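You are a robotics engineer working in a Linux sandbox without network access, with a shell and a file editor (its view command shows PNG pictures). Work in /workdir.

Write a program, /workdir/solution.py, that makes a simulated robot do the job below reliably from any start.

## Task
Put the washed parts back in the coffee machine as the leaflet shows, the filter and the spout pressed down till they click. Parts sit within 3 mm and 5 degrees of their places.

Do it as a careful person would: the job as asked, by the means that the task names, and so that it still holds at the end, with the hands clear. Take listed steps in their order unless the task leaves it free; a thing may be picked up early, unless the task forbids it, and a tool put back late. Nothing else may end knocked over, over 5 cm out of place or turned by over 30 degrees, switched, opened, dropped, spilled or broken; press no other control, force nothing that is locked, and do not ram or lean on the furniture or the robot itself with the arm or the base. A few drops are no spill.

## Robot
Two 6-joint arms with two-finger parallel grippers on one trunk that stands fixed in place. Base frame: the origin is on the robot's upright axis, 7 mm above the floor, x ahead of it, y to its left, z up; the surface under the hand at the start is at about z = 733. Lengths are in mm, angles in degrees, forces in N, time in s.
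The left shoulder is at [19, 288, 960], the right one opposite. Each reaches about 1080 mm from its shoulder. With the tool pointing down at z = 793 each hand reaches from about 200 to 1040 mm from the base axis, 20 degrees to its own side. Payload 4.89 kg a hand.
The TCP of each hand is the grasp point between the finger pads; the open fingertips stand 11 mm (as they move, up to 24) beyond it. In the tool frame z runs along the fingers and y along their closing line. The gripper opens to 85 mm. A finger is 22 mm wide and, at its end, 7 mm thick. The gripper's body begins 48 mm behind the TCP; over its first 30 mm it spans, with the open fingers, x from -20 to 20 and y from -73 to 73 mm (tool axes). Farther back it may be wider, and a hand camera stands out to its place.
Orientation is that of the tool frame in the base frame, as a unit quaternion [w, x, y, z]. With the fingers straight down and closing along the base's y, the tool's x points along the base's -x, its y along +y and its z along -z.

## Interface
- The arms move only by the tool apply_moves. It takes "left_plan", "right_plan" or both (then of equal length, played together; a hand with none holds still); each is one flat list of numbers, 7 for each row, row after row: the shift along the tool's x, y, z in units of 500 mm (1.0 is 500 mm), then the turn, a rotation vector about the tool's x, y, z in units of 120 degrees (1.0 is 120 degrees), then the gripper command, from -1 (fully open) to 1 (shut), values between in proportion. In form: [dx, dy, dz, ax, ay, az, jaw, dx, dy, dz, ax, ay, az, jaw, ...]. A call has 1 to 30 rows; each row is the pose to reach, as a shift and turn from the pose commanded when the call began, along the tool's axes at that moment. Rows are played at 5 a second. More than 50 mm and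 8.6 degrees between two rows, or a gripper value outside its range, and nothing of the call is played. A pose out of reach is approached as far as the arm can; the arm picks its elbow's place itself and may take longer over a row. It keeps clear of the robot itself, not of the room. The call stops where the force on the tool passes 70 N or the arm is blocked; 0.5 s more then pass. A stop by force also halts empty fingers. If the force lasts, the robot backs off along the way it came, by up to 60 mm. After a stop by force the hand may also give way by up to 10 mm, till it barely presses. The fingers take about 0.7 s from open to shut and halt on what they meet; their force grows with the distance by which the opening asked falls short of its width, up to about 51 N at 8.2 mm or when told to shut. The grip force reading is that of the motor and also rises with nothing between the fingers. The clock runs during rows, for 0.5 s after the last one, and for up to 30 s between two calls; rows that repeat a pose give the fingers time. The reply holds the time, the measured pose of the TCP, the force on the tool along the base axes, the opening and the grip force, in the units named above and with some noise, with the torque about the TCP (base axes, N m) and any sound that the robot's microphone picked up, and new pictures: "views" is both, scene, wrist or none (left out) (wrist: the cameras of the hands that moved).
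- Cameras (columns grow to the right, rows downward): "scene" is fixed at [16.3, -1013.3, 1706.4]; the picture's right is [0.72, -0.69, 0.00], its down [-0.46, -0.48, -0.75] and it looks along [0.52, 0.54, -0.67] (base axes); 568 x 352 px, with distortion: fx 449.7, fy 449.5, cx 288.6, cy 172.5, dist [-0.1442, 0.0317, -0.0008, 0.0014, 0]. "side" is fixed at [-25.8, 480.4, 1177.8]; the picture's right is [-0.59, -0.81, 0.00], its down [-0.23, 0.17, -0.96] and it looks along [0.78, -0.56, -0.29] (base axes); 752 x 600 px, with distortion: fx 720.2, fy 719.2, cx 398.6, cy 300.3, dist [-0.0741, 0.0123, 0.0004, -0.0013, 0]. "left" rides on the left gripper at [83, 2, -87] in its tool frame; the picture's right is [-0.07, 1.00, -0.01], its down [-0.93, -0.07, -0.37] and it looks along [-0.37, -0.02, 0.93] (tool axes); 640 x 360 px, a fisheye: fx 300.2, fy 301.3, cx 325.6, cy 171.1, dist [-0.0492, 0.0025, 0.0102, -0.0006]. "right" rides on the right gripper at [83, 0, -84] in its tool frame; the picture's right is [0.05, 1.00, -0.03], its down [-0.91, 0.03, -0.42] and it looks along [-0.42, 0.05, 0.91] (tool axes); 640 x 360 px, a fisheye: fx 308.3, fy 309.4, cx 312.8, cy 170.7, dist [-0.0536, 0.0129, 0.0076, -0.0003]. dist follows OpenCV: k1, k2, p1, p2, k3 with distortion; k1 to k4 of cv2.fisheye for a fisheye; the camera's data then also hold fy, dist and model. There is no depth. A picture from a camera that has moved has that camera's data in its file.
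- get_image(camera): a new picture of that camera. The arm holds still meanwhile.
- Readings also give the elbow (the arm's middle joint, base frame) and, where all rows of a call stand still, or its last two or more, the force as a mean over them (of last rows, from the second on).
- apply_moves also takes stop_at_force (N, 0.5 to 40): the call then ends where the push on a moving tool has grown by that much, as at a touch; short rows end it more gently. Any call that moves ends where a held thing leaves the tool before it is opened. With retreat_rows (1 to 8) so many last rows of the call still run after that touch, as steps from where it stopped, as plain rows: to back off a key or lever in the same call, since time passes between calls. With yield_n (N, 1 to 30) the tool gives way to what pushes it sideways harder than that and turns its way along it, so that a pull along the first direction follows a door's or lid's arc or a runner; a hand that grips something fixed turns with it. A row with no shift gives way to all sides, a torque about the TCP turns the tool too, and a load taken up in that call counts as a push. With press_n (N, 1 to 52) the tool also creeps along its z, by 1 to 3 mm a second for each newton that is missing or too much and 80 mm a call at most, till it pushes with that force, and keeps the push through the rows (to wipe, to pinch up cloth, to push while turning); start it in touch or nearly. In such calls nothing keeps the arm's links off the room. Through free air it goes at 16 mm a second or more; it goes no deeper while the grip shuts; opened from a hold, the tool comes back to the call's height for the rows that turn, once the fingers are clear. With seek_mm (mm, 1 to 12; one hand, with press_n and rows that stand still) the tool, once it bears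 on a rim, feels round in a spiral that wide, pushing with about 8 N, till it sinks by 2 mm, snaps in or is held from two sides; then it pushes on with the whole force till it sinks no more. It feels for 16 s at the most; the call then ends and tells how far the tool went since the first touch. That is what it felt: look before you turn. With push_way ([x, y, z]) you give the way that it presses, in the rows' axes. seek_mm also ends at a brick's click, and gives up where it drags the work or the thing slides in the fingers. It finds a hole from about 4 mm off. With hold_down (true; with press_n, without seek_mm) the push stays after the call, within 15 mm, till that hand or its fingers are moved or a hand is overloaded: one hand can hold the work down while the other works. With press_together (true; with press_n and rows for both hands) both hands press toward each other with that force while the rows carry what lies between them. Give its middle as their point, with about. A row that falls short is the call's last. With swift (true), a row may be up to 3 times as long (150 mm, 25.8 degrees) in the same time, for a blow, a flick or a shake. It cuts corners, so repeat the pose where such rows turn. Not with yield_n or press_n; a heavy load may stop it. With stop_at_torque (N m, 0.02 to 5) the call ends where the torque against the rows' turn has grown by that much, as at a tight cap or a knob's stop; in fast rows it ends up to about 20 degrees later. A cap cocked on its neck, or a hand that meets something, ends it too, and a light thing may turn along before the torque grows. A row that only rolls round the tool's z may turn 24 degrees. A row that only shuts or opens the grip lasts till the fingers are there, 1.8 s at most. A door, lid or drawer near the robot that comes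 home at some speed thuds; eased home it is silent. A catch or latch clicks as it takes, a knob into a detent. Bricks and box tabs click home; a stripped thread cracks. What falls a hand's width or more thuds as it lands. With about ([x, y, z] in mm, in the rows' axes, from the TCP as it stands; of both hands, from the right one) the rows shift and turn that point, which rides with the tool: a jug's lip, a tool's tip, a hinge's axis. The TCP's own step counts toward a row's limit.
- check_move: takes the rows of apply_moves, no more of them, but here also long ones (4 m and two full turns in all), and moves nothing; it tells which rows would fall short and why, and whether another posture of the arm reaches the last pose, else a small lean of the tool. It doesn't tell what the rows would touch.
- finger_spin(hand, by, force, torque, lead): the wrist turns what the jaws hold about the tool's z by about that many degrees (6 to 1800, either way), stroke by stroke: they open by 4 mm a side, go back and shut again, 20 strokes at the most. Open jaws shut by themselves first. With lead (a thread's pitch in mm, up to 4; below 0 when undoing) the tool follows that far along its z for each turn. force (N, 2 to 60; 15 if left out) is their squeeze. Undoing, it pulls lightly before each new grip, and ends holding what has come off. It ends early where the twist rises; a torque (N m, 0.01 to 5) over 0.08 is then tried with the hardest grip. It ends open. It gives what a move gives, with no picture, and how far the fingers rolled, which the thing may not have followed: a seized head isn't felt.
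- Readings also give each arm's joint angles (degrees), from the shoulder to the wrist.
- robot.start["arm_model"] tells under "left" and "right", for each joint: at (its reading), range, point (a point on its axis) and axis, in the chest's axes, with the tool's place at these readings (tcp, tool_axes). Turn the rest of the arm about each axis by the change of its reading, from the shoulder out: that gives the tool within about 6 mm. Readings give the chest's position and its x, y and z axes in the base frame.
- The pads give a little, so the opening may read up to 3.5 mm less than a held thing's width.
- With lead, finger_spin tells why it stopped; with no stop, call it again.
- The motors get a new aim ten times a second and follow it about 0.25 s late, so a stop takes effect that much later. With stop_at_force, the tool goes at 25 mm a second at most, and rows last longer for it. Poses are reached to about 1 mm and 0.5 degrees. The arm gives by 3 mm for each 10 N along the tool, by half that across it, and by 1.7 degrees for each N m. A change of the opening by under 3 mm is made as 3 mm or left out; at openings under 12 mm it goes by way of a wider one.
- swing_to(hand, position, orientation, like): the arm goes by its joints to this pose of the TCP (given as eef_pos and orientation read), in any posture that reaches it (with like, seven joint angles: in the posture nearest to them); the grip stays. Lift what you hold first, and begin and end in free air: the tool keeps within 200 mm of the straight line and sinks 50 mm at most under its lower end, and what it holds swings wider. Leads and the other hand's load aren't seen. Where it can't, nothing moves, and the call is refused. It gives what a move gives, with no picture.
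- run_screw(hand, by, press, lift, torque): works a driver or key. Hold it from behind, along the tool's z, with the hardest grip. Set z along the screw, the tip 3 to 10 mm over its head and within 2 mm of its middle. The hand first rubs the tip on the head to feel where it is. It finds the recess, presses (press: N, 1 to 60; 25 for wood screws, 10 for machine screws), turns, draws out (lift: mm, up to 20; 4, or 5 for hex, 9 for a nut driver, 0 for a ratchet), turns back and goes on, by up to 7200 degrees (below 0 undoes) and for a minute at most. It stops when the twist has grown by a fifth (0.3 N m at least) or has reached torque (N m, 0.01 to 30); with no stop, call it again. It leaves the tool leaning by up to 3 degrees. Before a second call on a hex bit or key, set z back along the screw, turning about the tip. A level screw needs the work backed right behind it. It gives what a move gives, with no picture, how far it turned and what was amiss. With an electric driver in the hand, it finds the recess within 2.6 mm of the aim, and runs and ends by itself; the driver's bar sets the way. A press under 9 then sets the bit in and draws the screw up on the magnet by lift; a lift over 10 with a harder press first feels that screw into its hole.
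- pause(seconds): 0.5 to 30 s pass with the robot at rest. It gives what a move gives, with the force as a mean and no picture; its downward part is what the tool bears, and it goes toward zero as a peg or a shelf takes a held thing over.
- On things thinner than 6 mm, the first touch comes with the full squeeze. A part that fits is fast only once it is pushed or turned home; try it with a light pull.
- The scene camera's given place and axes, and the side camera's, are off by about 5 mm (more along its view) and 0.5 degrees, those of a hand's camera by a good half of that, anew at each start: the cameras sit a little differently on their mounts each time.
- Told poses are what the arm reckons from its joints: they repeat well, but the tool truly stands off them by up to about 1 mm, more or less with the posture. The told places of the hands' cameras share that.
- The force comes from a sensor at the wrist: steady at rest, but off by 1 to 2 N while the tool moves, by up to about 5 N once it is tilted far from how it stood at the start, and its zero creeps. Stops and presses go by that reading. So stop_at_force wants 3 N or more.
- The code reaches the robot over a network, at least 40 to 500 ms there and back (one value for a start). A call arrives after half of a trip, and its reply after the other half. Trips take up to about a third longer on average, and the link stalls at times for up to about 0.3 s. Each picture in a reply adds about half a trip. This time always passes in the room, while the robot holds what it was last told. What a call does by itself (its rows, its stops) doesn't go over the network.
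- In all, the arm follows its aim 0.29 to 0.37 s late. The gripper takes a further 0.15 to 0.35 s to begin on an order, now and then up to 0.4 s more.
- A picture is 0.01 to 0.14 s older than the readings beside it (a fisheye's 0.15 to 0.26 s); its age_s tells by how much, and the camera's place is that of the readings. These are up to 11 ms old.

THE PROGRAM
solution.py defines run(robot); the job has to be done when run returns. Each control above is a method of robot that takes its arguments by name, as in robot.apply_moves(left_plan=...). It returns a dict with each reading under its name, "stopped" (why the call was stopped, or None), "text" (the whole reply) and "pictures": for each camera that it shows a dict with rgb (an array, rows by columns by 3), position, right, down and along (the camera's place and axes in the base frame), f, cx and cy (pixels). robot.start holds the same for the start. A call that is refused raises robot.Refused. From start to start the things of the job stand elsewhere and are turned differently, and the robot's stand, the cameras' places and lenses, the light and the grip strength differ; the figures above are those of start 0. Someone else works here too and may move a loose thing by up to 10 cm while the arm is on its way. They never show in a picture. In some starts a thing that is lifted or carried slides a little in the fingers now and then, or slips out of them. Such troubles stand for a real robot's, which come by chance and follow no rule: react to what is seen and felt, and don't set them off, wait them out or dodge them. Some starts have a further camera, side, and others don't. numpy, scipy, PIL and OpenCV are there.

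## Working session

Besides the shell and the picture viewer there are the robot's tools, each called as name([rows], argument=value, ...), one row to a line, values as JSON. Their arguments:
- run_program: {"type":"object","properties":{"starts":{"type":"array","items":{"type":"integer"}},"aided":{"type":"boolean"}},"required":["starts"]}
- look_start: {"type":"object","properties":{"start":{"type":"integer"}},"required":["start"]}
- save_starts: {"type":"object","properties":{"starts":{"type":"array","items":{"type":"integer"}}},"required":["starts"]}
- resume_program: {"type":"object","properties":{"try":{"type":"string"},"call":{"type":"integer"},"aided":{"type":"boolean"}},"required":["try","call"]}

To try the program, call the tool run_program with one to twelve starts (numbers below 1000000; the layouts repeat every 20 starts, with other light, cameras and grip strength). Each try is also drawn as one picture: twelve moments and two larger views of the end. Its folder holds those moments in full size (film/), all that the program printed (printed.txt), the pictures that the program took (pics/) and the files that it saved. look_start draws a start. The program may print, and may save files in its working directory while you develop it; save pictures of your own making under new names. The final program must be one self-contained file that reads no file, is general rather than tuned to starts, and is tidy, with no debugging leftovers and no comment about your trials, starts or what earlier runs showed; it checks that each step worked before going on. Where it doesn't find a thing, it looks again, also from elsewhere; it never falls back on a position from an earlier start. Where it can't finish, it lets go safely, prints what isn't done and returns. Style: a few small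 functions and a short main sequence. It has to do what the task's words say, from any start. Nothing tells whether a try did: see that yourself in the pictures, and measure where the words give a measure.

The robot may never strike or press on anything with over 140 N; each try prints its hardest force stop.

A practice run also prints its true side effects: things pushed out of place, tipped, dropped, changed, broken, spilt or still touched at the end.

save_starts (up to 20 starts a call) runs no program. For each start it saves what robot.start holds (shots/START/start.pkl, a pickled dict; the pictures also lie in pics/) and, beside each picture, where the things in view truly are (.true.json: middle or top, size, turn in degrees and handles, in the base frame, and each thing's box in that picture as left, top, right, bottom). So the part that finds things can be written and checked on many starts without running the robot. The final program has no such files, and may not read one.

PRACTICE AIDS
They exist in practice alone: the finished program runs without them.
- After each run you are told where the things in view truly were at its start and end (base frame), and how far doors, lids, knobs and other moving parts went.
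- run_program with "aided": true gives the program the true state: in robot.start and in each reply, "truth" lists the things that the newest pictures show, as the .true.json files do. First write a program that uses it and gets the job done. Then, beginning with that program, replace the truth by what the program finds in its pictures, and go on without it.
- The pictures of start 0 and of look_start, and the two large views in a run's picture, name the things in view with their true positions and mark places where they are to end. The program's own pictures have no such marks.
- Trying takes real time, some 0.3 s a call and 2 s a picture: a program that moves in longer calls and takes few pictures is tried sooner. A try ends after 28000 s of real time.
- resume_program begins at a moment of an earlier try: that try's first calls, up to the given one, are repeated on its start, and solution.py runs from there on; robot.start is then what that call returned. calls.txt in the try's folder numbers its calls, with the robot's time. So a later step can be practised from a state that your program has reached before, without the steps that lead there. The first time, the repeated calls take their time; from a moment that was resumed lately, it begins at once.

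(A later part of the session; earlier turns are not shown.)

```bash
cd /workdir && cat src/a_geometry.py src/b_parts.py src/c_kinematics.py
```

```text
"""Reassemble the coffee machine: find each part by its edges, plan a grasp, seat it by feel, check it by eye.

Lengths are in mm and angles in degrees; a pose is a 4 x 4 matrix, and most functions take stacks of them.
"""
from dataclasses import dataclass
from functools import lru_cache
from itertools import groupby, product
from operator import itemgetter

import cv2
import numpy as np
from numpy.linalg import inv, norm
from scipy import ndimage, sparse
from scipy.sparse.csgraph import dijkstra
from scipy.spatial import ConvexHull, KDTree
from scipy.spatial.transform import Rotation

X, Y, Z = np.eye(3)
SIDE = {'left': 1, 'right': -1}
OTHER = {'left': 'right', 'right': 'left'}


class Trouble(Exception):
    """A step did not work as planned."""


class Lost(Trouble):
    """A part is no longer where it was."""

    def __init__(self, name, place):
        super().__init__(f'the {name} is not where it was')
        self.place = place


# ---------------------------------------------------------------- geometry

def turn(axis, degrees):
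    vectors = np.radians(degrees)[..., None] * np.asarray(axis, float)
    pose = np.tile(np.eye(4), vectors.shape[:-1] + (1, 1))
    pose[..., :3, :3] = Rotation.from_rotvec(vectors.reshape(-1, 3)).as_matrix().reshape(vectors.shape + (3,))
    return pose


def shift(vector):
    pose = np.tile(np.eye(4), np.shape(vector)[:-1] + (1, 1))
    pose[..., :3, 3] = vector
    return pose


def twist(x):
    """The pose given by three shifts and a rotation vector."""
    return shift(x[..., :3]) @ turn(x[..., 3:], 1)


def untwist(pose):
    return np.r_[pose[:3, 3], Rotation.from_matrix(pose[:3, :3]).as_rotvec(degrees=True)]


def carry(pose, points):
    return points @ np.swapaxes(pose[..., :3, :3], -1, -2) + pose[..., None, :3, 3]


def unit(vector):
    return vector / (norm(vector, axis=-1, keepdims=True) + 1e-12)


def aligned(a, b):
    """The least turn that takes direction a to b."""
    return turn(unit(np.cross(a, b) + 1e-6 * Y), np.degrees(np.arccos(np.clip(a @ b, -1, 1))))


AIR, DARK, LIGHT, COLOUR, GLASS = range(5)


def box(x, y, z, tone):
    """A block; a single number stands for that much to either side."""
    ends = np.array([(-v, v) if np.isscalar(v) else v for v in (x, y, z)], float)
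    return False, ends.mean(1), np.ptp(ends, axis=1) / 2, tone


def disc(radius, z, tone, x=0, y=0):
    """An upright cylinder."""
    return True, *box((x - radius, x + radius), (y - radius, y + radius), z, tone)[1:]


def spaced(half):
    count = int(half / 1.5)
    return ((np.arange(count) + .5) / max(count, 1) * 2 - 1)[:, None] * half


def corner_distance(*outside):
    """The signed distance from a body, given those from its faces, which stand at right angles."""
    return np.sqrt(sum(np.maximum(v, 0) ** 2 for v in outside)) + np.minimum(np.maximum.reduce(outside), 0)


class Shape:
    """Blocks and cylinders, each laid over those before it; those of AIR are hollows. fillets are the radii of
    the outer edges: the upright, the upper and the lower ones."""

    def __init__(self, *pieces, fillets=(0, 0, 0)):
        self.pieces = pieces
        self.round, self.middle, self.half, self.tone = map(np.array, zip(*pieces))
        self.low, self.high = (self.middle - self.half).min(0), (self.middle + self.half).max(0)
        self.centre, self.radius = (self.low + self.high) / 2, norm(self.high - self.low) / 2
        lines = []
        for is_round, middle, half, _ in pieces:
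            if is_round:
                ring = turn(Z, spaced(np.pi * half[0])[:, 0] * 57.3 / half[0])
                lines += [(middle + (ring[:, :3, 0] + end * Z) * half, ring[:, :3, 1]) for end in (-1, 1)]
            else:
                lines += [(middle + np.roll([0, i, j], a) * half + spaced(half[a]) * np.eye(3)[a], np.eye(3)[a])
                          for a, i, j in product(range(3), (-1, 1), (-1, 1))]
        points, along = np.hstack([np.broadcast_arrays(*line) for line in lines])
        across = np.where(abs(along[:, 2:]) > .5, X, Z)
        quarters = np.array([(i * across, j * np.cross(along, across)) for i, j in ((1, 1), (1, -1), (-1, -1), (-1, 1))])
        a, b, c, d = tones = np.array([self.tone_at(points + .05 * way) for way in quarters.sum(1)])
        crease, solid = ~((a == b) & (c == d) | (a == d) & (b == c)), tones != AIR
        self.points, self.along = points[crease], along[crease]
        self.faces = -np.einsum('qn,qknd->knd', solid * (solid.sum(0) == 1), quarters)[:, crease]
        self.fillets = np.take(fillets, self.faces[..., 2:].sum(0).round().astype(int))
        headroom = np.outer((self.tone == AIR) & (self.tone_at(self.middle + (self.half + .1) * Z) == AIR), 40 * Z)
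        self.pieces = list(zip(self.round, self.middle + headroom, self.half + headroom, self.tone))

    def piece_distances(self, points):
        for is_round, middle, half, tone in self.pieces:
            x, y, z = (abs(points[..., i] - middle[i]) for i in range(3))
            out = (np.hypot(x, y) - half[0], z - half[2]) if is_round else (x - half[0], y - half[1], z - half[2])
            yield corner_distance(*out), tone

    def tone_at(self, points):
        tones = np.zeros(len(points), int)
        for distance, tone in self.piece_distances(points):
            tones[distance < 0] = tone
        return tones

    def distance(self, points):
        result = np.inf
        for distance, tone in self.piece_distances(points):
            result = np.minimum(result, distance) if tone else corner_distance(result, -distance)
        return result

    def cast(self, eye, rays):
        """Where each ray first meets something opaque, in ray lengths, and the tone there."""
        start, step = (eye - self.middle) / self.half, rays[:, None] / self.half + 1e-12
        near, far = -start / step - abs(1 / step), -start / step + abs(1 / step)
        square = (step[..., :2] ** 2).sum(-1)
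        closest = -(step * start)[..., :2].sum(-1) / square
        chord = np.sqrt(np.maximum(closest ** 2 - ((start[:, :2] ** 2).sum(-1) - 1) / square, 0))
        enter = np.where(self.round, np.maximum(closest - chord, near[..., 2]), near.max(-1))
        leave = np.where(self.round, np.minimum(closest + chord, far[..., 2]), far.min(-1))
        depth = np.where(self.tone == AIR, leave, enter) + 1e-6
        tones = np.zeros(depth.shape, int)
        for k, tone in enumerate(self.tone):
            tones[(depth > enter[:, k, None]) & (depth < leave[:, k, None]) & (depth > 0)] = tone % GLASS
        depth[tones == AIR] = np.inf
        return depth.min(1), tones[np.arange(len(rays)), depth.argmin(1)]

    def edges(self, eye):
        """Points on the creases and outlines that show from eye, and their directions."""
        facing = abs((self.faces * (eye - self.points)).sum(-1, keepdims=True))
        lines = [(self.points, self.along, self.fillets * (unit((facing[::-1] * self.faces).sum(0)) - self.faces.sum(0)))]
        for is_round, middle, half, tone in self.pieces:
            toward = (eye - middle) * [1, 1, 0]
            if is_round and tone and norm(toward) > half[0]:
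                angle = np.degrees(np.arccos(half[0] / norm(toward)))
                lines += [(middle + carry(turn(Z, a), unit(toward) * half) + spaced(half[2]) * Z, Z, 0)
                          for a in (-angle, angle)]
        points, along, rounding = np.hstack([np.broadcast_arrays(*line) for line in lines])
        shown = (1 - self.cast(eye, points - eye)[0]) * norm(points - eye, axis=1) < .7
        return (points + rounding)[shown], along[shown]


# ---------------------------------------------------------------- the machine and its parts

COUNTER = 740  # its rough height
MACHINE_TOP = np.array([28, 52, 162])  # a bare spot, away from the buttons
SPOUT_FEET = box(10, (24.2, 40), (0, 20), DARK), disc(7, (0, 20), DARK, 0, -36.7)  # its plug and its nozzle
SHAPES = dict(
    machine=Shape(
        box((-145.8, 130.8), (0, 134.8), (.5, 21.4), DARK), box(45, (0, 134.8), (21.4, 162), COLOUR),
        box(36, (-113.4, 0), (.5, 11), DARK), box(30.3, (-108.4, -24.2), (6, 11), AIR),
        box((64.6, 124), (8.1, 127.7), (10, 21.4), AIR), disc(8, (9, 10), LIGHT, 94.2, 68),
        box(28.4, (0, 80.5), (21.4, 93), AIR), box(18.7, (0, 39.9), (140.5, 162), AIR),
        box(10.3, (11.5, 28.3), (120, 140.5), AIR), box(19.5, (65.5, 104.5), (132, 162), AIR),
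        disc(39.6, (21.4, 29.7), LIGHT, -103, 68), disc(35.6, (21.4, 29.7), AIR, -103, 68),
        disc(11, (20.4, 21.4), LIGHT, -103, 68), box(35, (110.4, 130.3), (161, 162), DARK)),
    leaflet=Shape(box(210, (0, 2), (0, 303.5), LIGHT)),
    bin=Shape(box(27.5, 40, (0, 68), DARK), box(25, 37.7, (3, 68), AIR), box(5.1, (-61, -40), (29, 65), DARK),
              fillets=(4, 1.5, 3)),
    tray=Shape(box(29, 41, (0, 22), DARK), box(26.2, 38.4, (2.5, 22), AIR), fillets=(5, 1.5, 2.5)),
    grid=Shape(box(25.2, 37.2, (0, 6), DARK), box(29, 41, (6, 15), LIGHT),
               *(box(20, (y - 1.5, y + 1.5), (14, 15), DARK) for y in np.linspace(-30, 30, 9))),
    tank=Shape(box(29, 59, (0, 125), GLASS), box(26.4, 56.4, (4, 125), AIR), disc(6.8, (4, 15.5), DARK),
               fillets=(5, 1.5, 2)),
    filter=Shape(disc(17, (0, 49.5), LIGHT), disc(12, (49.5, 54.5), COLOUR), disc(6.4, (54.5, 108), COLOUR),
                 disc(7.2, (0, 14), AIR), fillets=(0, 1.5, 0)),
    tank_lid=Shape(box(25.3, 55.3, (0, 6), DARK), box(29, 59, (6, 14.6), DARK), fillets=(3, 3.5, 3)),
    jug=Shape(disc(35, (0, 80), LIGHT), disc(32, (4, 80), AIR), box((-68, -35), 6.8, (60, 72.5), DARK),
              box((-68, -55.6), 6.8, (24, 60), DARK), fillets=(2, 0, 2)),
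    whisk=Shape(disc(16, (2.2, 6.7), LIGHT), disc(11, (0, 8.3), DARK), disc(6, (8.3, 66), DARK), fillets=(0, 1.5, 0)),
    frother_lid=Shape(disc(31, (0, 5.7), DARK), disc(36, (5.7, 10), DARK), disc(11, (10, 30), LIGHT),
                      fillets=(0, 2, 1)),
    holder=Shape(box(19, 19, (0, 30), LIGHT), box(16.6, 16.6, (3, 30), AIR), box(11, (13.2, 19), (30, 52), LIGHT),
                 fillets=(2, 0, 2)),
    spout=Shape(box(18, 50.4, (20, 42), LIGHT), box(14.8, 47.2, (41, 42), COLOUR), *SPOUT_FEET, fillets=(3, 3.5, 2.5)))


@dataclass
class Part:
    base: str  # the thing that it sits in
    seat: tuple  # its place, in that thing's frame
    mouth: tuple  # from there to where it just enters its seat
    entry: tuple  # from there to where it is well clear of the machine
    symmetry: int  # how many turns about its upright look alike
    holds: list  # each: x, y, z to which the pads reach, the bearing of their faces, the width between them
    button: tuple = None  # where it is pressed till it clicks


def walls(x, y, z):
    return [(x, 0, z, 90, 3), (-x, 0, z, 90, 3), (0, y, z, 0, 3), (0, -y, z, 0, 3)]


ROUND = 0
PARTS = dict(  # in the leaflet's order
    bin=Part('machine', (0, 39.8, 22), (0, -80, 1.2), (0, -105, 12), 1,
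             [(0, -57, 38, 90, 10), (0, 0, 40, 90, 55), (0, 0, 25, 90, 55), *walls(26.3, 38.8, 54)]),
    tray=Part('machine', (0, -66.3, 6), (0, 0, 6), (0, -18, 28), 2,
              [(0, y, z, 90, 58) for y in (0, 25) for z in (10, 16)] + walls(27.6, 39.7, 8)[::2]),
    grid=Part('tray', (0, 0, 16), (0, 0, 6), (0, -18, 28), 2,
              [(0, y, z, 90, 58) for y in (0, 25) for z in (6.5, 12.5)]),
    tank=Part('machine', (94.3, 67.9, 10), (0, 0, 12), (6, 0, 30), 2,
              [(0, y, z, 90, 58) for y, z in ((0, 100), (0, 116), (30, 65), (0, 25))] + walls(27.7, 57.7, 102)[::2]),
    filter=Part('tank', (0, 0, 4), (0, 0, 12), (0, 0, 136), ROUND,
                [(0, 0, 93, 0, 13), (0, 0, 84, 0, 13), (0, 0, 22, 0, 34)], (0, 0, 108)),
    tank_lid=Part('tank', (0, 0, 119), (0, 0, 6), (14, 0, 28), 2,
                  [(0, y, z, 90, 58) for y in (0, 35) for z in (6.5, 12.5)]),
    jug=Part('machine', (-103, 68, 22), (0, 0, 8), (0, 0, 26), 1,
             [(0, 0, 30, 0, 70), (-54, 0, 50, 0, 14), *((0, 0, 52, bearing, 70) for bearing in range(-60, 61, 20)),
              *((*turn(Z, bearing)[:2, 1] * 33, 60, bearing, 5) for bearing in range(135, 406, 15))]),
    whisk=Part('jug', (0, 0, 4), (0, 0, 12), (0, 0, 90), ROUND,
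               [(0, 0, 54, 0, 12), (0, 0, 46, 0, 12), (0, 0, 14, 0, 12)]),
    frother_lid=Part('jug', (0, 0, 74), (0, 0, 6), (0, 0, 26), ROUND, [(0, 0, 12, 0, 22), (0, 0, 13, 0, 72)]),
    holder=Part('machine', (0, 85, 132), (0, 0, 30), (0, 0, 46), 1,
                [(0, 16, 33, 90, 22), (0, 16, 33, 0, 6), (0, 0, 8, 90, 38), (0, 0, 8, 0, 38), (0, 0, 22, 90, 38)]),
    spout=Part('machine', (0, -12.2, 120), (0, 0, 20), (0, 0, 58), 1,
               [(0, y, z, 90, 36) for y in (-30, -7, 30) for z in (21, 38)], (0, 32, 42)))


# ---------------------------------------------------------------- the robot's body

SHOULDER = np.array([60, 420, 960])
UPPER_ARM, FOREARM, WRIST_SIDE, WRIST_AHEAD, HAND_LENGTH = 425, 392, 134, 100, 242
JOINT_RANGE = np.array([(-120, 120), (-60, 108), (7, 155), (-60, 265), (14, 166), (-171, 171)])
POINTING_DOWN = np.diag([-1., 1, -1, 1])


def mirrored(hand, pose):
    mirror = np.diag([1, SIDE[hand], 1, 1])
    return mirror @ pose @ mirror


def arm_frames(hand, joints):
    """The poses of shoulder, elbow, the wrist's three corners and the tool."""
    q = np.moveaxis(joints, -1, 0)
    frames = [shift(SHOULDER) @ turn(Z, -q[0])]
    for link in (turn(Y, q[1]) @ shift(UPPER_ARM * Z), turn(Y, q[2]) @ shift(FOREARM * Z),
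                 turn(Y, -q[3]) @ shift(-WRIST_SIDE * Y), shift(WRIST_AHEAD * X),
                 turn(X, q[4] - 90) @ turn(Z, q[5]) @ shift(-HAND_LENGTH * Z) @ POINTING_DOWN):
        frames.append(frames[-1] @ link)
    return mirrored(hand, np.array(frames))


def joint_angles(hand, tool):
    """The joint angles that reach a tool pose; nan where none do."""
    pose = mirrored(hand, tool @ POINTING_DOWN)
    x, y, z = np.moveaxis(pose[..., :3, 3] + HAND_LENGTH * pose[..., :3, 2] - SHOULDER, -1, 0)
    with np.errstate(invalid='ignore'):
        bearing = np.arctan2(y, x) + np.arcsin(WRIST_SIDE / np.hypot(x, y))
        wrist = turn(Z, -np.degrees(np.nan_to_num(bearing))) @ pose
        pitch = np.arctan2(wrist[..., 0, 2], wrist[..., 2, 2])
        up = z + WRIST_AHEAD * np.sin(pitch)
        out = np.sqrt(x * x + y * y - WRIST_SIDE ** 2) - WRIST_AHEAD * np.cos(pitch)
        elbow = np.arccos((out ** 2 + up ** 2 - UPPER_ARM ** 2 - FOREARM ** 2) / (2 * UPPER_ARM * FOREARM))
        lift = np.arctan2(out, up) - np.arctan2(FOREARM * np.sin(elbow), UPPER_ARM + FOREARM * np.cos(elbow))
        return np.degrees(np.stack([-bearing, lift, elbow, lift + elbow - pitch, np.arccos(wrist[..., 1, 2]),
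                                    np.arctan2(wrist[..., 1, 0], wrist[..., 1, 1])], -1))


def joint_margin(joints):
    return np.nan_to_num(np.minimum(joints - JOINT_RANGE[:, 0], JOINT_RANGE[:, 1] - joints).min(-1), nan=-1)


def fingertip(opening):
    """How far the fingertips stand beyond the TCP."""
    return np.sqrt(57.5 ** 2 - (opening / 2 - 5.7) ** 2) - 33.3


@lru_cache
def finger_shape(opening):
    """What the fingers hide in a picture."""
    half, tip = opening / 2, fingertip(opening)
    blocks = (12.5, -.5, 14, -38, 1.5), (21, -1, 19, -70, -35), (16, 0, 33, -70, -37)
    return Shape(box(22, 75, (-110, -46), DARK), disc(42, (-330, -100), DARK),
                 *(box(x, (side * (half + inner), side * (half + outer)), (tip + back, tip + front), DARK)
                   for side in (-1, 1) for x, inner, outer, back, front in blocks))


@lru_cache
def hand_balls(opening):
    """Balls (x, y, z, radius) that fill the hand."""
    half, tip = opening / 2, fingertip(opening)
    finger = [(x, half + 3, tip - 3, 3.2) for x in (-8.5, 0, 8.5)]
    finger += [(x, half + 6, tip - z, 6) for x in (-5, 5) for z in (9, 18, 27, 36)]
    finger += [(x, half + 8, tip - 45, 8.5) for x in (-12, 12)] + [(x, half / 2 + 10, -48, 9) for x in (-12, 12)]
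    finger += [*np.linspace((0, half + 23, tip - 52, 10), (0, 59 + half / 20, -69 - half / 2, 10), 4)]
    finger += [(0, half + 13, tip - 38, 8), (0, 14, -67, 21), (0, 24, -86, 20), (-44, 8, -96, 18), (-44, 8, -110, 18),
               (16, 16, -118, 20), (-16, 16, -118, 20)]
    body = [(0, 0, -z, 42) for z in range(140, 300, 30)] + [(80, 0, -100, 28), (52, 0, -118, 14)]
    return np.vstack([finger, np.multiply(finger, [1, -1, 1, 1]), body])


def arm_balls(hand, joints, balls):
    """Middles and radii of balls that fill the arm, and of the given ones that ride with the tool."""
    frames = arm_frames(hand, joints)
    corners = frames[..., None, :3, 3]
    middles, radii = [carry(frames[-1], balls[:, :3])], [balls[:, 3]]
    for k, (first, count, radius) in enumerate(((.4, 4, 75), (.15, 8, 48), (.4, 3, 46), (.3, 2, 42))):
        middles.append(corners[k] + np.linspace(first, 1, count)[:, None] * (corners[k + 1] - corners[k]))
        radii.append(np.full(count, radius))
    return np.concatenate(middles, -2), np.concatenate(radii)
```

```bash
cd /workdir && cat src/d_vision.py src/g_finding.py
```

```text
# ---------------------------------------------------------------- seeing

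ON_COUNTER = (30, 30, .01, .01, .01, 30)
UPRIGHT = (30, 30, 30, .01, .01, 30)
VIEW_WORTH = 8  # the errors of a view's edges hang together, so all of them count like this many lone points


def sample(image, pixels, kind=cv2.INTER_LINEAR):
    if not pixels.size:
        return np.zeros(pixels.shape[:2] + image.shape[2:])
    return cv2.remap(image, pixels.astype(np.float32), None, kind)


def edge_energy(image):
    """Per pixel: the strength of the colour gradient, and its direction as a doubled angle."""
    gx, gy = (cv2.Sobel(image, -1, *order, scale=.125) for order in ((1, 0), (0, 1)))
    xx, xy, yy = (cv2.transform(v, np.ones((1, 3))) for v in (gx * gx, gx * gy, gy * gy))
    return cv2.merge([xx + yy, xx - yy, 2 * xy])


def in_sight(eye, points, things):
    """Which points no thing hides from eye."""
    shown = np.ones(len(points), bool)
    for shape, pose in things:
        start, rays = carry(inv(pose), eye)[0], (points - eye) @ pose[:3, :3]
        near = shown & (norm(np.cross(shape.centre - start, unit(rays)), axis=1) < shape.radius)
        if near.any():
            shown[near] = shape.cast(start, rays[near])[0] > 1 - 1.5 / norm(rays[near], axis=1)
    return shown


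class View:
    """A hand camera's picture, with the camera's pose and the shapes of the hands at that moment."""

    def __init__(self, picture, hand, pose, hands):
        self.picture, self.hand, self.pose, self.hands = picture, hand, pose, hands
        self.image = picture['rgb'].astype(np.float32)
        self.noise = 6 * np.percentile(edge_energy(self.image)[20:220, 100:-100, 0], 30) + 1

    @property
    def eye(self):
        return self.pose[:3, 3]

    def project(self, points):
        lens, local = self.picture, (points - self.eye) @ self.pose[:3, :3]
        off_axis = np.hypot(local[..., 0], local[..., 1]) + 1e-9
        angle = np.arctan2(off_axis, local[..., 2])
        scale = angle * np.polyval([*lens['dist'][::-1], 1], np.minimum(angle, 1.4) ** 2) / off_axis
        return local[..., :2] * scale[..., None] * [lens['f'], lens['fy']] + [lens['cx'], lens['cy']]

    def framed(self, pixels):
        half = np.array(self.image.shape[1::-1]) / 2
        return (abs(pixels - half)[..., 1] < half[1] - 6) & (norm(pixels - half, axis=-1) < half[0] - 25)

    def unhidden(self, points, things):
        shown = self.framed(self.project(points))
        shown[shown] = in_sight(self.eye, points[shown], [*self.hands, *things])
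        return shown

    def outline(self, shape, pose, things):
        """A thing's edge points that show here: in the room, in the picture, and a step across the edge in the
        picture: a pixel, or more from close by."""
        points, along = shape.edges(inv(pose)[:3] @ self.pose[:, 3])
        shown = self.unhidden(carry(pose, points), things)
        points, further = carry(pose, points[shown]), carry(pose, (points + .1 * along)[shown])
        pixels, steps = self.project(points), np.maximum(1, 160 / norm(points - self.eye, axis=1, keepdims=True))
        return points, pixels, unit(self.project(further) - pixels)[:, ::-1] * [1, -1] * steps

    def scan(self, shape, pose, things, reach):
        """For each edge point: where it is, how its moving shifts it across its edge, and how steeply the picture
        changes at each half step across."""
        points, pixels, normals = self.outline(shape, pose, things)
        across = pixels[:, None] + np.arange(-reach - 1.5, reach + 1.6, .5)[:, None] * normals[:, None]
        profile = sum(sample(self.image, across + normals[:, None, ::-1] * [k, -k], cv2.INTER_CUBIC)
                      for k in (-2, -1, 0, 1, 2))
        moved = self.project(points[:, None] + .1 * np.eye(3)) - pixels[:, None]
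        pull = 10 * (moved * normals[:, None]).sum(2) / (normals ** 2).sum(1, keepdims=True)
        return points, pull, norm(profile[:, 4:] - profile[:, :-4], axis=-1) / (10 * np.sqrt(self.noise + 20))

    def support(self, shape, pose, things):
        """The share of a thing's edges that the picture bears out, in the direction where it is least, and how many
        of their points show."""
        points, pixels, normals = self.outline(shape, pose, things)
        if not len(points):
            return 0, 0
        tangents = normals[:, ::-1] * [1, -1]
        line = pixels[:, None] + np.arange(-2, 3)[:, None] * tangents[:, None]
        across, along = ((sample(self.image, line + way[:, None]) - sample(self.image, line - way[:, None])) / 2
                         for way in (normals, tangents))
        step, clutter = (across.mean(1) ** 2).sum(1), (along ** 2).sum(2).mean(1)
        weights = (normals @ turn(Z, np.arange(0, 180, 15))[:, :2, 0].T) ** 4 + .005
        return (step / (step + 2 * clutter + .1 * self.noise) @ weights / weights.sum(0)).min(), len(points)


def levers(frame, points, pull):
    """How small shifts and turns of a frame move its points across their edges."""
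    pull = pull @ frame[:3, :3]
    return np.hstack([pull, np.radians(np.cross(carry(inv(frame), points), pull))])


def robust_step(matrix, offsets, weights, reach, sofar, spread):
    """The least-squares step that ignores stray edges and keeps the whole change within about spread."""
    step, prior = np.zeros(len(sofar)), 1 / np.square(spread)
    for scale in reach * np.array([1, .6, .4, .3, .25, .25]):
        weighted = matrix.T * weights / (1 + ((matrix @ step - offsets) / scale) ** 2) ** 2
        step = np.linalg.solve(weighted @ matrix + np.diag(prior), weighted @ offsets - prior * sofar)
    return step


def scan_all(views, *what):
    return map(np.concatenate, zip(*(view.scan(*what) for view in views)))


def nearest_edges(slopes, reach, view_count=1):
    """For each scan across an edge: the way to the edge that is seen, and a weight."""
    before, here, after = slopes[:, :-2], slopes[:, 1:-1], slopes[:, 2:]
    steps = np.linspace(-reach, reach, here.shape[1])
    merit = (here >= np.maximum(before, after)) * np.sqrt(here) * np.exp(-.85 * (steps / reach) ** 2)
    best = np.arange(len(slopes)), merit.argmax(1)
    fine = (after - before)[best] / (4 * abs(2 * here - before - after)[best] + 1e-6)
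    weights = (merit[best] > 0) * here[best] ** 2 / (here[best] ** 2 + 1)
    return steps[best[1]] + np.clip(fine, -.5, .5), weights / (1 + weights.sum() / (VIEW_WORTH * view_count))


def fit(shape, pose, views, things=(), spread=ON_COUNTER, frame=None, reaches=(6, 4, 3, 2, 2), change=np.zeros(6)):
    """Move a pose till the shape's edges lie on those in the views; spread is its freedom in the frame's axes."""
    frame = shift(carry(pose, shape.centre)[0]) if frame is None else frame
    local = inv(frame) @ pose
    for reach in reaches:
        points, pull, slopes = scan_all(views, shape, frame @ twist(change) @ local, things, reach)
        matrix = levers(frame @ shift(change[:3]), points, pull)
        change = change + robust_step(matrix, *nearest_edges(slopes, reach, len(views)), reach, change, spread)
    return frame @ twist(change) @ local


def best_fit(shape, pose, views, things, spread, frame=None):
    """A fit that first tries changes all over the spread, ever closer around the best ones."""
    frame = shift(carry(pose, shape.centre)[0]) if frame is None else frame
    points, pull, slopes = (v[::len(v) // 500 + 1] for v in scan_all(views, shape, pose, things, 40))
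    peaks = (slopes ** 2 / (ndimage.maximum_filter1d(slopes, 9) + 1e-6)) ** 2 / (slopes ** 2 + .3) * (slopes + 1) ** .3
    matrix, rows = 2 * levers(frame, points, pull) * spread, np.arange(len(points))
    chance, guesses = np.random.default_rng(0), np.zeros((1, 6))
    for scatter in np.geomspace(1.3, .08, 8):
        guesses = np.vstack([guesses, chance.choice(guesses, 2000) + chance.normal(0, scatter, (2000, 6))])
        columns = np.clip(guesses @ matrix.T + peaks.shape[1] / 2, 0, peaks.shape[1] - 1).astype(int)
        merits = ndimage.gaussian_filter1d(peaks, 1 + 2 * scatter)[rows, columns].sum(1) / (len(rows) + 20)
        guesses = guesses[np.argsort(.003 * (guesses ** 2).sum(1) - merits)[:40]]
    return fit(shape, pose, views, things, spread, frame, (3, 2), guesses[0] * spread)


def likeness(shape, pose, views, things=()):
    """The share of a thing's edges that the views bear out."""
    shares, counts = np.transpose([view.support(shape, pose, things) for view in views])
    return shares @ counts / (counts.sum() + 10)


def calibrate(machine, views, freedom):
    """Fit the machine's pose together with how each camera truly sits on its hand, and correct the views."""
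    first, told, change = machine, [camera_pose(view.picture) for view in views], np.zeros(18)
    spread = np.r_[freedom, np.tile([2, 2, 4, .25, .25, .25], 2) * 4]
    for reach in (10, 8, 8, 6, 6, 4, 4, 3, 2, 2):
        rows = []
        for view in views:
            points, pull, slopes = view.scan(SHAPES['machine'], machine, (), reach)
            cameras = [-levers(view.pose, points, pull) * (hand == view.hand) for hand in SIDE]
            rows.append((np.hstack([levers(machine, points, pull), *cameras]), *nearest_edges(slopes, reach)))
        change += robust_step(*map(np.concatenate, zip(*rows)), reach, change, spread)
        machine, errors = first @ twist(change[:6]), dict(zip(SIDE, twist(change[6:].reshape(2, 6))))
        for view, pose in zip(views, told):
            view.pose = pose @ errors[view.hand]
    return machine, errors


class Sweep:
    """Level slices through the space over the counter; an edge shows in a slice where all views agree on it."""
    CELL = 2.5

    def __init__(self, views, frame, half_size):
        self.views, self.frame, self.slices = views, frame, {}
        x, y = np.meshgrid(*(np.arange(-half, half, self.CELL) for half in half_size))
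        self.ground = carry(frame, np.stack([x, y, 0 * x], -1)).astype(np.float32)
        self.sparse = cv2.resize(self.ground, None, fx=.25, fy=.25)

    def flattened(self, height):
        """Each view laid flat at that height, with how much it counts at each cell."""
        points, size = self.sparse + height * Z, self.ground.shape[1::-1]
        for view in self.views:
            shown = view.unhidden(points.reshape(-1, 3), ()).reshape(points.shape[:2])
            weight = ndimage.minimum_filter(shown, 3) * ((view.eye - points)[..., 2] / norm(view.eye - points, axis=-1)) ** 4
            yield view, sample(view.image, cv2.resize(view.project(points), size)), cv2.resize(weight.astype(np.float32), size)

    def edges(self, height):
        if height not in self.slices:
            total, count = 0, .5
            for view, image, weight in self.flattened(height):
                energy = cv2.GaussianBlur(edge_energy(image), None, .8)
                total, count = total + energy[..., 1:] * (weight / (energy[..., 0] + view.noise))[..., None], count + weight
            self.slices[height] = np.pad(np.moveaxis(total, -1, 0) / count, ((0, 0), (120, 120), (120, 120))).astype(np.float32)
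        return self.slices[height]

    def candidates(self, shape, rest, yaws, count):
        """The poses at which a shape, lying as in rest, best fits the slices."""
        points, along = shape.edges(inv(rest)[:3] @ [1, 2, 3000, 1])
        slopes = abs(along @ rest[2, :3])
        level = np.flatnonzero(slopes <= max(.3, np.percentile(slopes, 30)))
        level = level[np.linspace(0, len(level) - 1, 70).astype(int)]
        rows, columns = self.ground.shape[:2]
        scores = np.zeros((len(yaws), rows, columns), np.float32)
        for score, pose in zip(scores, turn(Z, yaws) @ rest):
            for (x, y, z), (dx, dy, _) in zip(carry(pose, points[level]), (along[level] @ pose[:3, :3].T).tolist()):
                row, column = round(y / self.CELL) + 120, round(x / self.CELL) + 120
                cosine, sine = self.edges(4 * round(z / 4))[:, row:row + rows, column:column + columns]
                score += cv2.addWeighted(cosine, dy * dy - dx * dx, sine, -2 * dx * dy, 0)
        peaks = np.argwhere((scores == ndimage.maximum_filter(scores, (5, 9, 9), mode='wrap')) & (scores > .4 * scores.max()))
        peaks = peaks[np.argsort(-scores[tuple(peaks.T)])[:count]]
        return [shift(self.ground[row, column] - self.frame[:3, 3]) @ self.frame @ turn(Z, yaws[k]) @ rest
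                for k, row, column in peaks]


# ---------------------------------------------------------------- finding things

# Eyes and targets of the left hand's round over the counter, with x toward the machine; the right one's mirrors it.
TOUR = np.array([[(560, 420, 410), (760, 380, 0)], [(540, 150, 410), (740, 110, 0)], [(640, 130, 310), (860, 20, 50)],
                 [(780, 130, 350), (780, 110, 0)], [(900, 220, 350), (860, 130, 0)], [(880, 450, 350), (850, 380, 0)],
                 [(700, 330, 380), (900, 280, 0)]])
SEEN = .3


def reddest_place(views):
    grid = np.stack(np.meshgrid(range(500, 1150, 5), range(-900, 700, 5), COUNTER + 110), -1)[:, :, 0]
    votes = sum(sample(np.float32(v.image[..., 0] > 1.7 * v.image[..., 1] + 3), v.project(grid)) for v in views)
    return grid.reshape(-1, 3)[ndimage.gaussian_filter(votes ** 2, 7).argmax()] - 110 * Z


def facing(place):
    """The frame at the height of a place whose x runs from the robot's axis toward it."""
    return shift(place[2] * Z) @ turn(Z, np.degrees(np.arctan2(place[1], place[0])))


def tour(cell, frame):
    return [cell.look(arm, *carry(frame, stop * [1, SIDE[hand], 1])) for hand, arm in cell.arms.items() for stop in TOUR]


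def best_match(name, views, sweep, rest, yaws, count, things=(), rise=.01):
    """The best likeness of a large thing in a sweep, and its pose."""
    shape = SHAPES[name]
    poses = [best_fit(shape, pose, views, things, (12, 12, rise, .01, .01, 3)) for pose in sweep.candidates(shape, rest, yaws, count)]
    return max(((likeness(shape, pose, views, things), pose) for pose in poses), key=itemgetter(0))


def find_machine(cell):
    """Look the counter over till the machine is found, and set the cameras and the heights right by it."""
    cell.park()
    views = [cell.view(arm) for arm in cell.arms.values()]
    for swing in (0, 15, -15):
        views += tour(cell, facing(reddest_place(views)) @ turn(Z, swing))
        sweep = Sweep(views, shift(reddest_place(views)), (260, 260))
        machine = best_match('machine', views, sweep, shift(-67 * Y), np.arange(0, 360, 4), 3, rise=8)[1]
        machine = calibrate(machine, views, UPRIGHT)[0]
        if likeness(SHAPES['machine'], machine, views) > .45:
            break
    else:
        raise Trouble('the machine was not found')
    cell.poses['machine'], cell.counter = machine, machine[2, 3] + 10
    top = carry(machine, MACHINE_TOP)[0]
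    machine = shift((touch(cell, 'machine', top) - top[2]) * Z) @ machine
    cell.poses['machine'], errors = calibrate(machine, views, ON_COUNTER)
    cell.counter = machine[2, 3]
    for hand, arm in cell.arms.items():
        arm.camera_error = errors[hand]
    return views


def locate(scene, names, views, sweep, ways):
    """Place parts where the views bear out most of their edges, no two in one spot; ways gives their rests."""
    for name in names:
        scene.poses.pop(name, None)
    finds, things = [], scene.things()
    for name in names:
        shape = SHAPES[name]
        for rest in ways(name):
            yaws = np.arange(0, 360 / (PARTS[name].symmetry or 60) if abs(rest[2, 2]) > .99 else 360, 6)
            for pose in sweep.candidates(shape, rest, yaws, 7):
                middle = carry(pose, shape.centre)
                near = sorted(views, key=lambda v: (not v.unhidden(middle, things)[0], norm(v.eye - middle)))[:8]
                pose = fit(shape, pose, near, things, reaches=(4, 3, 2))
                score = likeness(shape, pose, near, things)
                if score > SEEN:
                    finds.append(((score - .25) * len(shape.edges(inv(rest)[:3] @ [300, 400, 900, 1])[0]), name, pose))
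    for _, name, pose in sorted(finds, key=itemgetter(0), reverse=True):
        if name not in scene.poses and not scene.overlaps(name, pose):
            scene.poses[name] = pose


def as_washed(name):
    return rests(name)[:2 if name == 'filter' else 1]


def survey(cell):
    """Find the machine, the leaflet and the parts."""
    views = find_machine(cell)
    frame = facing(cell.poses['machine'][:3, 3])
    sweep = Sweep(views, frame @ shift((norm(cell.middle('machine')[:2]) + 280) * X), (160, 600))
    score, leaflet = best_match('leaflet', views, sweep, turn(X, -30), np.arange(-150, -30, 1.5), 8, cell.things())
    if score > .5:
        cell.poses['leaflet'] = leaflet
    locate(cell, PARTS, views, Sweep(views, frame @ shift(830 * X), (340, 660)), as_washed)
    cell.widen_border()


def search(cell, name, place):
    """Find a part again, however it lies, and any that it has knocked: first around a place, then all over."""
    cell.poses.pop(name, None)
    place = np.r_[place[:2], cell.counter]
    arm = cell.arms['left' if place[1] > 0 else 'right']
    ring = facing(place) @ turn(Z, np.array([-100, -150, 150, 100]))
    views = [cell.look(arm, place + offset, place + 20 * Z) for offset in (330 * Z, *(ring[:, :3, :3] @ [220, 0, 220]))]
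    locate(cell, [name], views, Sweep(views, shift(place), (200, 200)), rests)
    if name not in cell.poses:
        frame = facing(cell.poses['machine'][:3, 3])
        views = tour(cell, frame)
        locate(cell, [name], views, Sweep(views, frame @ shift(850 * X), (360, 700)), rests)
    if name not in cell.poses:
        raise Lost(name, place)
    cell.widen_border()


def tell_ends(cell):
    """The spout's ends differ only underneath: look at its feet to see which way round it lies."""
    feet, pose, others = Shape(*SPOUT_FEET), cell.poses['spout'], cell.things('spout')
    arm = cell.arms['left' if pose[1, 3] > 0 else 'right']
    views = list(cell.look_round(arm, carry(pose, feet.points), 170, 3))
    pose = confirm(cell, 'spout', pose, views)
    ways = [best_fit(SHAPES['spout'], pose @ turn(Z, yaw), views, others, AT_REST) for yaw in (0, 180)]
    print('  ends', np.array([100 * likeness(feet, way, views, [(SHAPES['spout'], way), *others]) for way in ways]))
    cell.poses['spout'] = max(ways, key=lambda way: likeness(feet, way, views, [(SHAPES['spout'], way), *others]))
```

```bash
cd /workdir && cat src/e_planning.py
```

```text
# ---------------------------------------------------------------- planning

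BACK_OFF = shift(-55 * Z)
LIFT = shift(16 * Z)
ROOMY = 25


class Scene:
    """Where things are believed to be."""

    def __init__(self):
        self.poses, self.seated, self.counter = {}, set(), COUNTER + 50
        self.footholds, self.border = [], np.array([[0, 0, 1e3]])

    def things(self, *but):
        return [(SHAPES[name], pose) for name, pose in self.poses.items() if name not in but]

    def middle(self, name):
        return carry(self.poses[name], SHAPES[name].centre)[0]

    def goal(self, name):
        """The pose that a part is to have, turned like the machine."""
        part = PARTS[name]
        return nearest(self.poses[part.base] @ shift(part.seat) @ likes(name), self.poses['machine'])

    def misfit(self, name, pose):
        """How far a part at this pose is from its seat, and by what angle."""
        centre, goal = shift(SHAPES[name].centre), self.goal(name)
        change = untwist(inv(goal @ centre) @ nearest(pose @ likes(name, 720), goal) @ centre)
        return norm(change[:3]), norm(change[3:])

    def follow_machine(self, views, play, held=()):
        """The machine stands loose: see where it is now, and move what sits in it along."""
        before = self.poses['machine']
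        now = best_fit(SHAPES['machine'], before, views, [*self.things('machine'), *held], (play, play, .3, .01, .01, play / 3))
        for name in 'machine', *self.seated:
            self.poses[name] = shift((before - now)[2, 3] * Z) @ now @ inv(before) @ self.poses[name]

    def widen_border(self):
        self.footholds += [self.middle(name)[:2] for name in self.poses]
        self.border = ConvexHull([*self.footholds, *carry(self.poses['machine'], SHAPES['machine'].middle)[:, :2]]).equations

    def outside(self, points):
        """How far points lie beyond the stretch of counter that the job's things stand on."""
        return (points[..., :2] @ self.border[:, :2].T + self.border[:, 2]).max(-1)

    def gaps(self, middles, radii, things, limit=ROOMY):
        gaps = np.zeros(middles.shape[:-1]) + radii + limit
        for shape, pose in things:
            near = norm(middles - carry(pose, shape.centre), axis=-1) < shape.radius + gaps
            gaps[near] = np.minimum(gaps[near], shape.distance(carry(inv(pose), middles[near])))
        return gaps - radii

    def clearance(self, middles, radii, *but):
        """How far sets of balls stay from the counter, from the known things and from the clutter around them."""
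        ground = self.counter + np.clip(self.outside(middles) - 110, 0, 115)
        return np.minimum(self.gaps(middles, radii, self.things(*but)), middles[..., 2] - ground - radii).min(-1)

    def overlaps(self, name, pose):
        """Whether a part at this pose would share much of its room with another thing."""
        return np.mean(self.gaps(carry(pose, SHAPES[name].points), 0, self.things(name)) < 2) > .05

    def free_spots(self, name):
        """Places on the counter for a part; the roomier and the more on its way, the less each costs."""
        grid = np.stack(np.meshgrid(range(400, 1100, 15), range(-800, 600, 15), self.counter), -1).reshape(-1, 3)
        room = self.gaps(grid[:, None] + [8 * Z, 50 * Z], 0, self.things(name), 120).min(1)
        room = np.minimum(room, 30 - self.outside(grid)) - SHAPES[name].radius
        ends = np.array([self.middle(name), self.goal(name)[:3, 3]]) + 50 * Z
        while room.max() > 5:
            spot = grid[room.argmax()]
            direct = in_sight(spot + 70 * Z, ends, [(SHAPES['machine'], self.poses['machine'])])
            yield spot, 10 / (10 + room.max()) + (norm(ends - spot, axis=1) + 300 * ~direct) @ [1, 2] / 1500
            room[norm(grid - spot, axis=1) < 70] = 0


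def likes(name, count=24):
    """The turns that leave a part looking the same; so many of them for a round one."""
    return turn(Z, np.linspace(0, 360, PARTS[name].symmetry or count, endpoint=False))


def nearest(poses, model):
    return poses[(poses * model)[:, :3, :3].sum((1, 2)).argmax()]


@lru_cache
def rests(name, firmness=0):
    """The ways in which a part can lie on the counter, upright first, with its weight that far within its foot."""
    shape = SHAPES[name]
    cloud = np.stack(np.meshgrid(*np.linspace(shape.low, shape.high, 50).T), -1).reshape(-1, 3)
    balance = cloud[shape.tone_at(cloud) != AIR].mean(0)
    faces = ConvexHull(shape.points - balance).equations
    found = []
    for down in [-Z, *faces[np.argsort(-faces[:, 3]), :3]]:
        tip = aligned(down, -Z)
        height = ((shape.points - balance) @ down).max()
        foot = carry(inv(tip), firmness * turn(Z, np.arange(0, 360, 45))[:, :3, 0] - height * Z)
        stable = (foot @ faces[:, :3].T + faces[:, 3]).max() < .05
        if stable and all((rest @ likes(name) @ np.r_[down, 0])[:, 2].min() > -.95 for rest in found):
            found.append(shift(height * Z) @ tip @ shift(-balance))
    return np.array(found)


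@dataclass
class Grasp:
    pose: np.ndarray  # of the tool, in the part's frame
    width: int
    cost: float


def pad_pose(hold, lean, flip, on_corner=False):
    """The tool's pose with the last 22 mm of the pads, or else their leading corner, right over a hold's point."""
    *point, bearing, width = hold
    hand = turn(Z, bearing) @ turn(Y, lean) @ POINTING_DOWN @ turn(Z, flip)
    corner = hand[:3, :3] @ [11 * np.sign(round(hand[2, 0] * (hand[2, 2] - 1e-3), 6)), 0, 11]
    return shift(point - corner * (1 if on_corner else Z)) @ hand @ shift((11 - fingertip(width)) * Z)


@lru_cache
def grasps(name, tight):
    """The ways to hold a part; the more of the pads bears on it, and the nearer its middle, the cheaper."""
    shape, found = SHAPES[name], []
    leans = np.union1d(range(-170, 181, 10), np.arange(-60, 60, 2.5) * tight)
    for hold, lean, flip in product(PARTS[name].holds, leans, (0, 180)):
        pose, width, tip = pad_pose(hold, lean, flip), hold[4], fingertip(hold[4])
        pad = np.array(list(product(range(-10, 11, 2), [width / 2 - 1, 1 - width / 2], tip - np.arange(1, 36, 2))))
        touch, balls = pad[shape.tone_at(carry(pose, pad)) != AIR], hand_balls(width + 2)
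        if len(touch) > 22 and (shape.distance(carry(pose, balls[:, :3])) - balls[:, 3]).min() > 0:
            found.append(Grasp(pose, width, (2 + norm(hold[:2]) / 10) / norm(touch.std(0)[::2]) + 30 / len(touch)))
    return found


def reach_cost(hand, tools, entries):
    """How awkward it is to work at these tool poses, and the joint angles there, backed off and at the entries."""
    joints = joint_angles(hand, np.array([tools, tools @ BACK_OFF, entries]))
    margin = joint_margin(joints).min(0)
    feasible = (margin > 2) & (np.ptp(joints, axis=0).max(-1) < 60)
    return np.where(feasible, 5 * (1 + tools[..., 2, 2]) + 8 / (5 + abs(margin)), np.inf), joints


class Station:
    """A place where a part is taken or put: its equally good poses there, where it comes in from for each, and how
    much the fingers open. costs holds, by hand, grasp and pose, what handling it there takes."""

    def __init__(self, choices, poses, entries, slack=16, extra=0):
        self.poses, self.slack, self.extra, self.checked = poses, slack, extra, False
        self.choices, self.entries = choices, entries
        self.rate(lambda middles, radii: 2, 0, range(0))

    def rate(self, clearance, least, openings):
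        held = np.array([grasp.pose for grasp in self.choices])[:, None]
        tools, entries = self.poses @ held, self.entries @ held
        widths, own = np.array([(grasp.width, grasp.cost) for grasp in self.choices]).T[..., None] + 0 * tools[..., 0, 0]
        self.costs = np.full((2, *widths.shape), np.inf)
        for (hand, row), width in product(zip(SIDE, self.costs), np.unique(widths)):
            chosen = (widths == width) & (tools[..., 2, 2] < -.3)
            cost, joints = reach_cost(hand, tools[chosen], entries[chosen])
            clear = np.where(np.isfinite(cost), ROOMY if openings else 2., -1.)
            for angles, opening in zip(joints[[0, 0, 1, 2]], openings):
                open_ = clear > least
                balls = arm_balls(hand, angles[open_], hand_balls(min(85, width + opening)))
                clear[open_] = np.minimum(clear[open_], clearance(*balls))
            row[chosen] = cost + (own + self.extra)[chosen] + np.where(clear > least, 4 / (2 + abs(clear)), np.inf)

    def check(self, scene, name, least):
        self.checked = True
        self.rate(lambda *balls: scene.clearance(*balls, name), least, (self.slack, 6, self.slack, 6))


def cheapest_way(graph, first, last):
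    """The nodes that lead from first to last; only the first where none do."""
    onward, way = dijkstra(graph, directed=False, indices=last, return_predecessors=True)[1], [first]
    while onward[way[-1]] >= 0:
        way.append(onward[way[-1]])
    return way


def cheapest_chain(costs):
    """Stations and grasps by turns that lead from station 0 to station 1."""
    links = sparse.csr_matrix(np.nan_to_num(costs, posinf=0))
    chain = cheapest_way(sparse.bmat([[None, links], [links.T, None]]), 0, 1)
    return chain[::2], [node - len(costs) for node in chain[1::2]]


def plan(scene, name):
    """The next move of a part toward its seat, if need be by way of the counter: the hand, the grasp, the part's
    pose as taken, its pose as put down, and whether that is the seat."""
    part, goal = PARTS[name], scene.goal(name)
    for tight in (False, True):
        choices, least, turns = grasps(name, tight), .5 if tight else 2.5, likes(name, 72 if tight else 24)
        here, seats = scene.poses[name] @ likes(name), goal @ turns
        entries, extra = shift(goal[:3, :3] @ part.entry) @ seats, 0
        if tight and not part.button:
            seats, entries = np.vstack([seats, shift(part.mouth[2] * .55 * Z) @ seats]), np.vstack([entries] * 2)
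            extra = np.repeat([0, .5], len(turns))
        stations = [Station(choices, here, LIFT @ here), Station(choices, seats, entries, 7, extra)]
        for rest in rests(name, 0 if tight else 5):
            for (spot, cost), yaw in product(scene.free_spots(name), range(0, 360 // (part.symmetry or 12), 30)):
                poses = shift(spot) @ turn(Z, yaw) @ rest @ likes(name)
                stations.append(Station(choices, poses, LIFT @ poses, extra=cost))
            while True:
                chain, links = cheapest_chain(np.array([station.costs.min(-1).ravel() for station in stations]))
                unchecked = [stations[k] for k in chain if not stations[k].checked]
                if not unchecked:
                    break
                for station in unchecked:
                    station.check(scene, name, least)
            if links:
                side, index = divmod(links[0], len(choices))
                taken, put = (stations[k].poses[stations[k].costs[side, index].argmin()] for k in chain[:2])
                plan.tight = tight
                return list(SIDE)[side], choices[index], taken, put, chain[1] == 1
            if not all(np.isfinite(station.costs).any() for station in stations[:2]):
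                break
    raise Trouble(f'no way to take the {name} to its seat')


def ladder(hand, pose):
    """Joint angles for a pose and for rungs above it, the tool leaning outward where the arm is too short."""
    hinge = unit(np.cross(pose[:3, 3] - SHOULDER * [1, SIDE[hand], 1], Z))
    rungs = shift(pose[:3, 3] + np.arange(0, 400, 30)[:, None, None] * Z)
    joints = joint_angles(hand, rungs @ turn(hinge, np.arange(0, 60, 2)) @ shift(-pose[:3, 3]) @ pose)
    return [row[margin > 0][0] for row, margin in zip(joints, joint_margin(joints)) if margin.max() > 0]


def route(scene, hand, start, end, balls):
    """The legs, each a chain of tool poses, of a way up, across and down that keeps clear of things."""
    ups, downs = ladder(hand, start), ladder(hand, end)
    for i, j in sorted(product(range(len(ups)), range(len(downs))), key=lambda pair: sum(pair) + max(pair)):
        corners = ups[0], ups[i], downs[j], downs[0]
        path = np.vstack([np.linspace(a, b, 2 + int(norm((b - a) * [1, 1, .6, .4, .3, .15])))
                          for a, b in zip(corners, corners[1:])])
        middles, radii = arm_balls(hand, path, balls)
        clear = scene.clearance(middles, radii)
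        needed = [min(clear[k] / 2, clear[k] - 1) + norm((middles - middles[k])[:, 0, :2], axis=1) / 5 for k in (0, -1)]
        if (clear >= np.minimum(np.minimum(*needed), ROOMY - 1)).all():
            return [arm_frames(hand, np.linspace(a, b, 12))[-1] for a, b in zip(corners, corners[1:])]
    raise Trouble('no clear way')


class Lattice:
    """Places and turns for a load between two tool poses. A cell counts steps along the line between them, aside
    from it, and through the turn."""
    STEP = 20

    def __init__(self, scene, hand, start, end, balls, middle, long_way):
        self.scene, self.hand, self.start, self.balls = scene, hand, start, balls
        self.ends = carry(np.array([start, end]), middle[None])[:, 0]
        spin, line = untwist(end @ inv(start))[3:], (self.ends[1] - self.ends[0]) * [1, 1, 0] + 1e-3 * X
        spin = spin - 360 * long_way * unit(spin)
        self.last = np.array([norm(line) // self.STEP + 1, 0, norm(spin) // 15 + 1], int)
        self.axes = np.array([line / self.last[0], self.STEP * np.cross(Z, unit(line)), 0 * Z])
        self.spin = spin / self.last[2]
        self.room = scene.clearance(*arm_balls(hand, joint_angles(hand, np.array([start, end])), balls))

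    def tools(self, cells, heights):
        places = self.ends[0] + cells @ self.axes + np.multiply.outer(heights, Z)
        return shift(places) @ turn(self.spin, cells[:, 2]) @ shift(-self.ends[0]) @ self.start

    def lowest(self, cells, heights, margin):
        """The least heights, from these up, at which the arm and the load are clear in each cell."""
        away = norm((self.ends[0] + cells @ self.axes - self.ends[:, None])[..., :2], axis=-1)
        needed, blocked = np.minimum(margin, (self.room[:, None] - 2 + away / 6).min(0)), np.arange(len(cells))
        while len(blocked):
            some, blocked = blocked[:1000], blocked[1000:]
            joints = joint_angles(self.hand, self.tools(cells[some], heights[some]))
            within = (joint_margin(joints) > 1) & (heights[some] < 250)
            heights[some[~within]], some = np.inf, some[within]
            lack = needed[some] - self.scene.clearance(*arm_balls(self.hand, joints[within], self.balls))
            heights[some] += (lack > 0) * 10 * np.ceil(lack / 10)
            blocked = np.r_[blocked, some[lack > 0]]
        return heights

    def legs(self):
        """The way on which a load that slipped would fall least, and farthest from the counter's edge; or None."""
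        cells = np.array(list(product(range(-7, self.last[0] + 8), range(-17, 18), range(self.last[2] + 1))))
        cells = cells[self.scene.outside(self.ends[0] + cells @ self.axes) < 50]
        first, last = (np.flatnonzero((cells == cell).all(1))[0] for cell in (0, self.last))
        bottoms = np.array([min(carry(tool, self.balls[:, :3])[:, 2] - self.balls[:, 3]) for tool in self.tools(cells, 0)])
        floors = (self.scene.counter + LIFT[2, 3] - bottoms).round()
        heights = self.lowest(cells, floors.copy(), 10)
        heights[[first, last]] = self.ends[:, 2] - self.ends[0, 2]
        brink = np.maximum(self.scene.outside(self.ends[0] + cells @ self.axes) + 70, 0) / 45
        harm = (1 + abs(heights - floors) / 20) * (1 + brink ** 3)
        pairs = KDTree(cells).query_pairs(1.8, output_type='ndarray')
        a, b = pairs[np.isfinite(heights[pairs]).all(1)].T
        lengths = self.STEP * norm(cells[a] - cells[b], axis=1) + abs(heights[a] - heights[b])
        for _ in range(60):
            graph = sparse.csr_matrix(((harm[a] + harm[b]) * lengths, (a, b)), (len(cells),) * 2)
            way = np.array(cheapest_way(graph, first, last))
            steps = np.linspace(cells[way[:-1]], cells[way[1:]], 4, axis=1)
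            planned = np.maximum(heights[way[:-1]], heights[way[1:]])
            levels = self.lowest(steps.reshape(-1, 3), planned.repeat(4), 4).reshape(-1, 4).max(1)
            snags = np.flatnonzero(levels > planned + 25)
            if not len(snags):
                runs = [self.tools(np.vstack(steps[list(run)]), level) for level, run in groupby(range(len(steps)), levels.item)]
                return [leg for run in runs for leg in (run[:1], run)]
            harm[way[[*snags, *snags + 1]]] *= 10


def low_route(scene, hand, start, end, balls, middle):
    """The legs of a way for a load: low over the counter if there is one."""
    ends = joint_angles(hand, np.array([start, end]))
    if joint_margin(ends).min() > 0:
        halfway = arm_frames(hand, ends.mean(0))[-1]
        long_way = untwist(halfway @ inv(start))[3:] @ untwist(end @ inv(start))[3:] < -1000
        legs = Lattice(scene, hand, start, end, balls, middle, long_way).legs()
        if legs:
            return [*legs, [end]]
    return route(scene, hand, start, end, balls)
```

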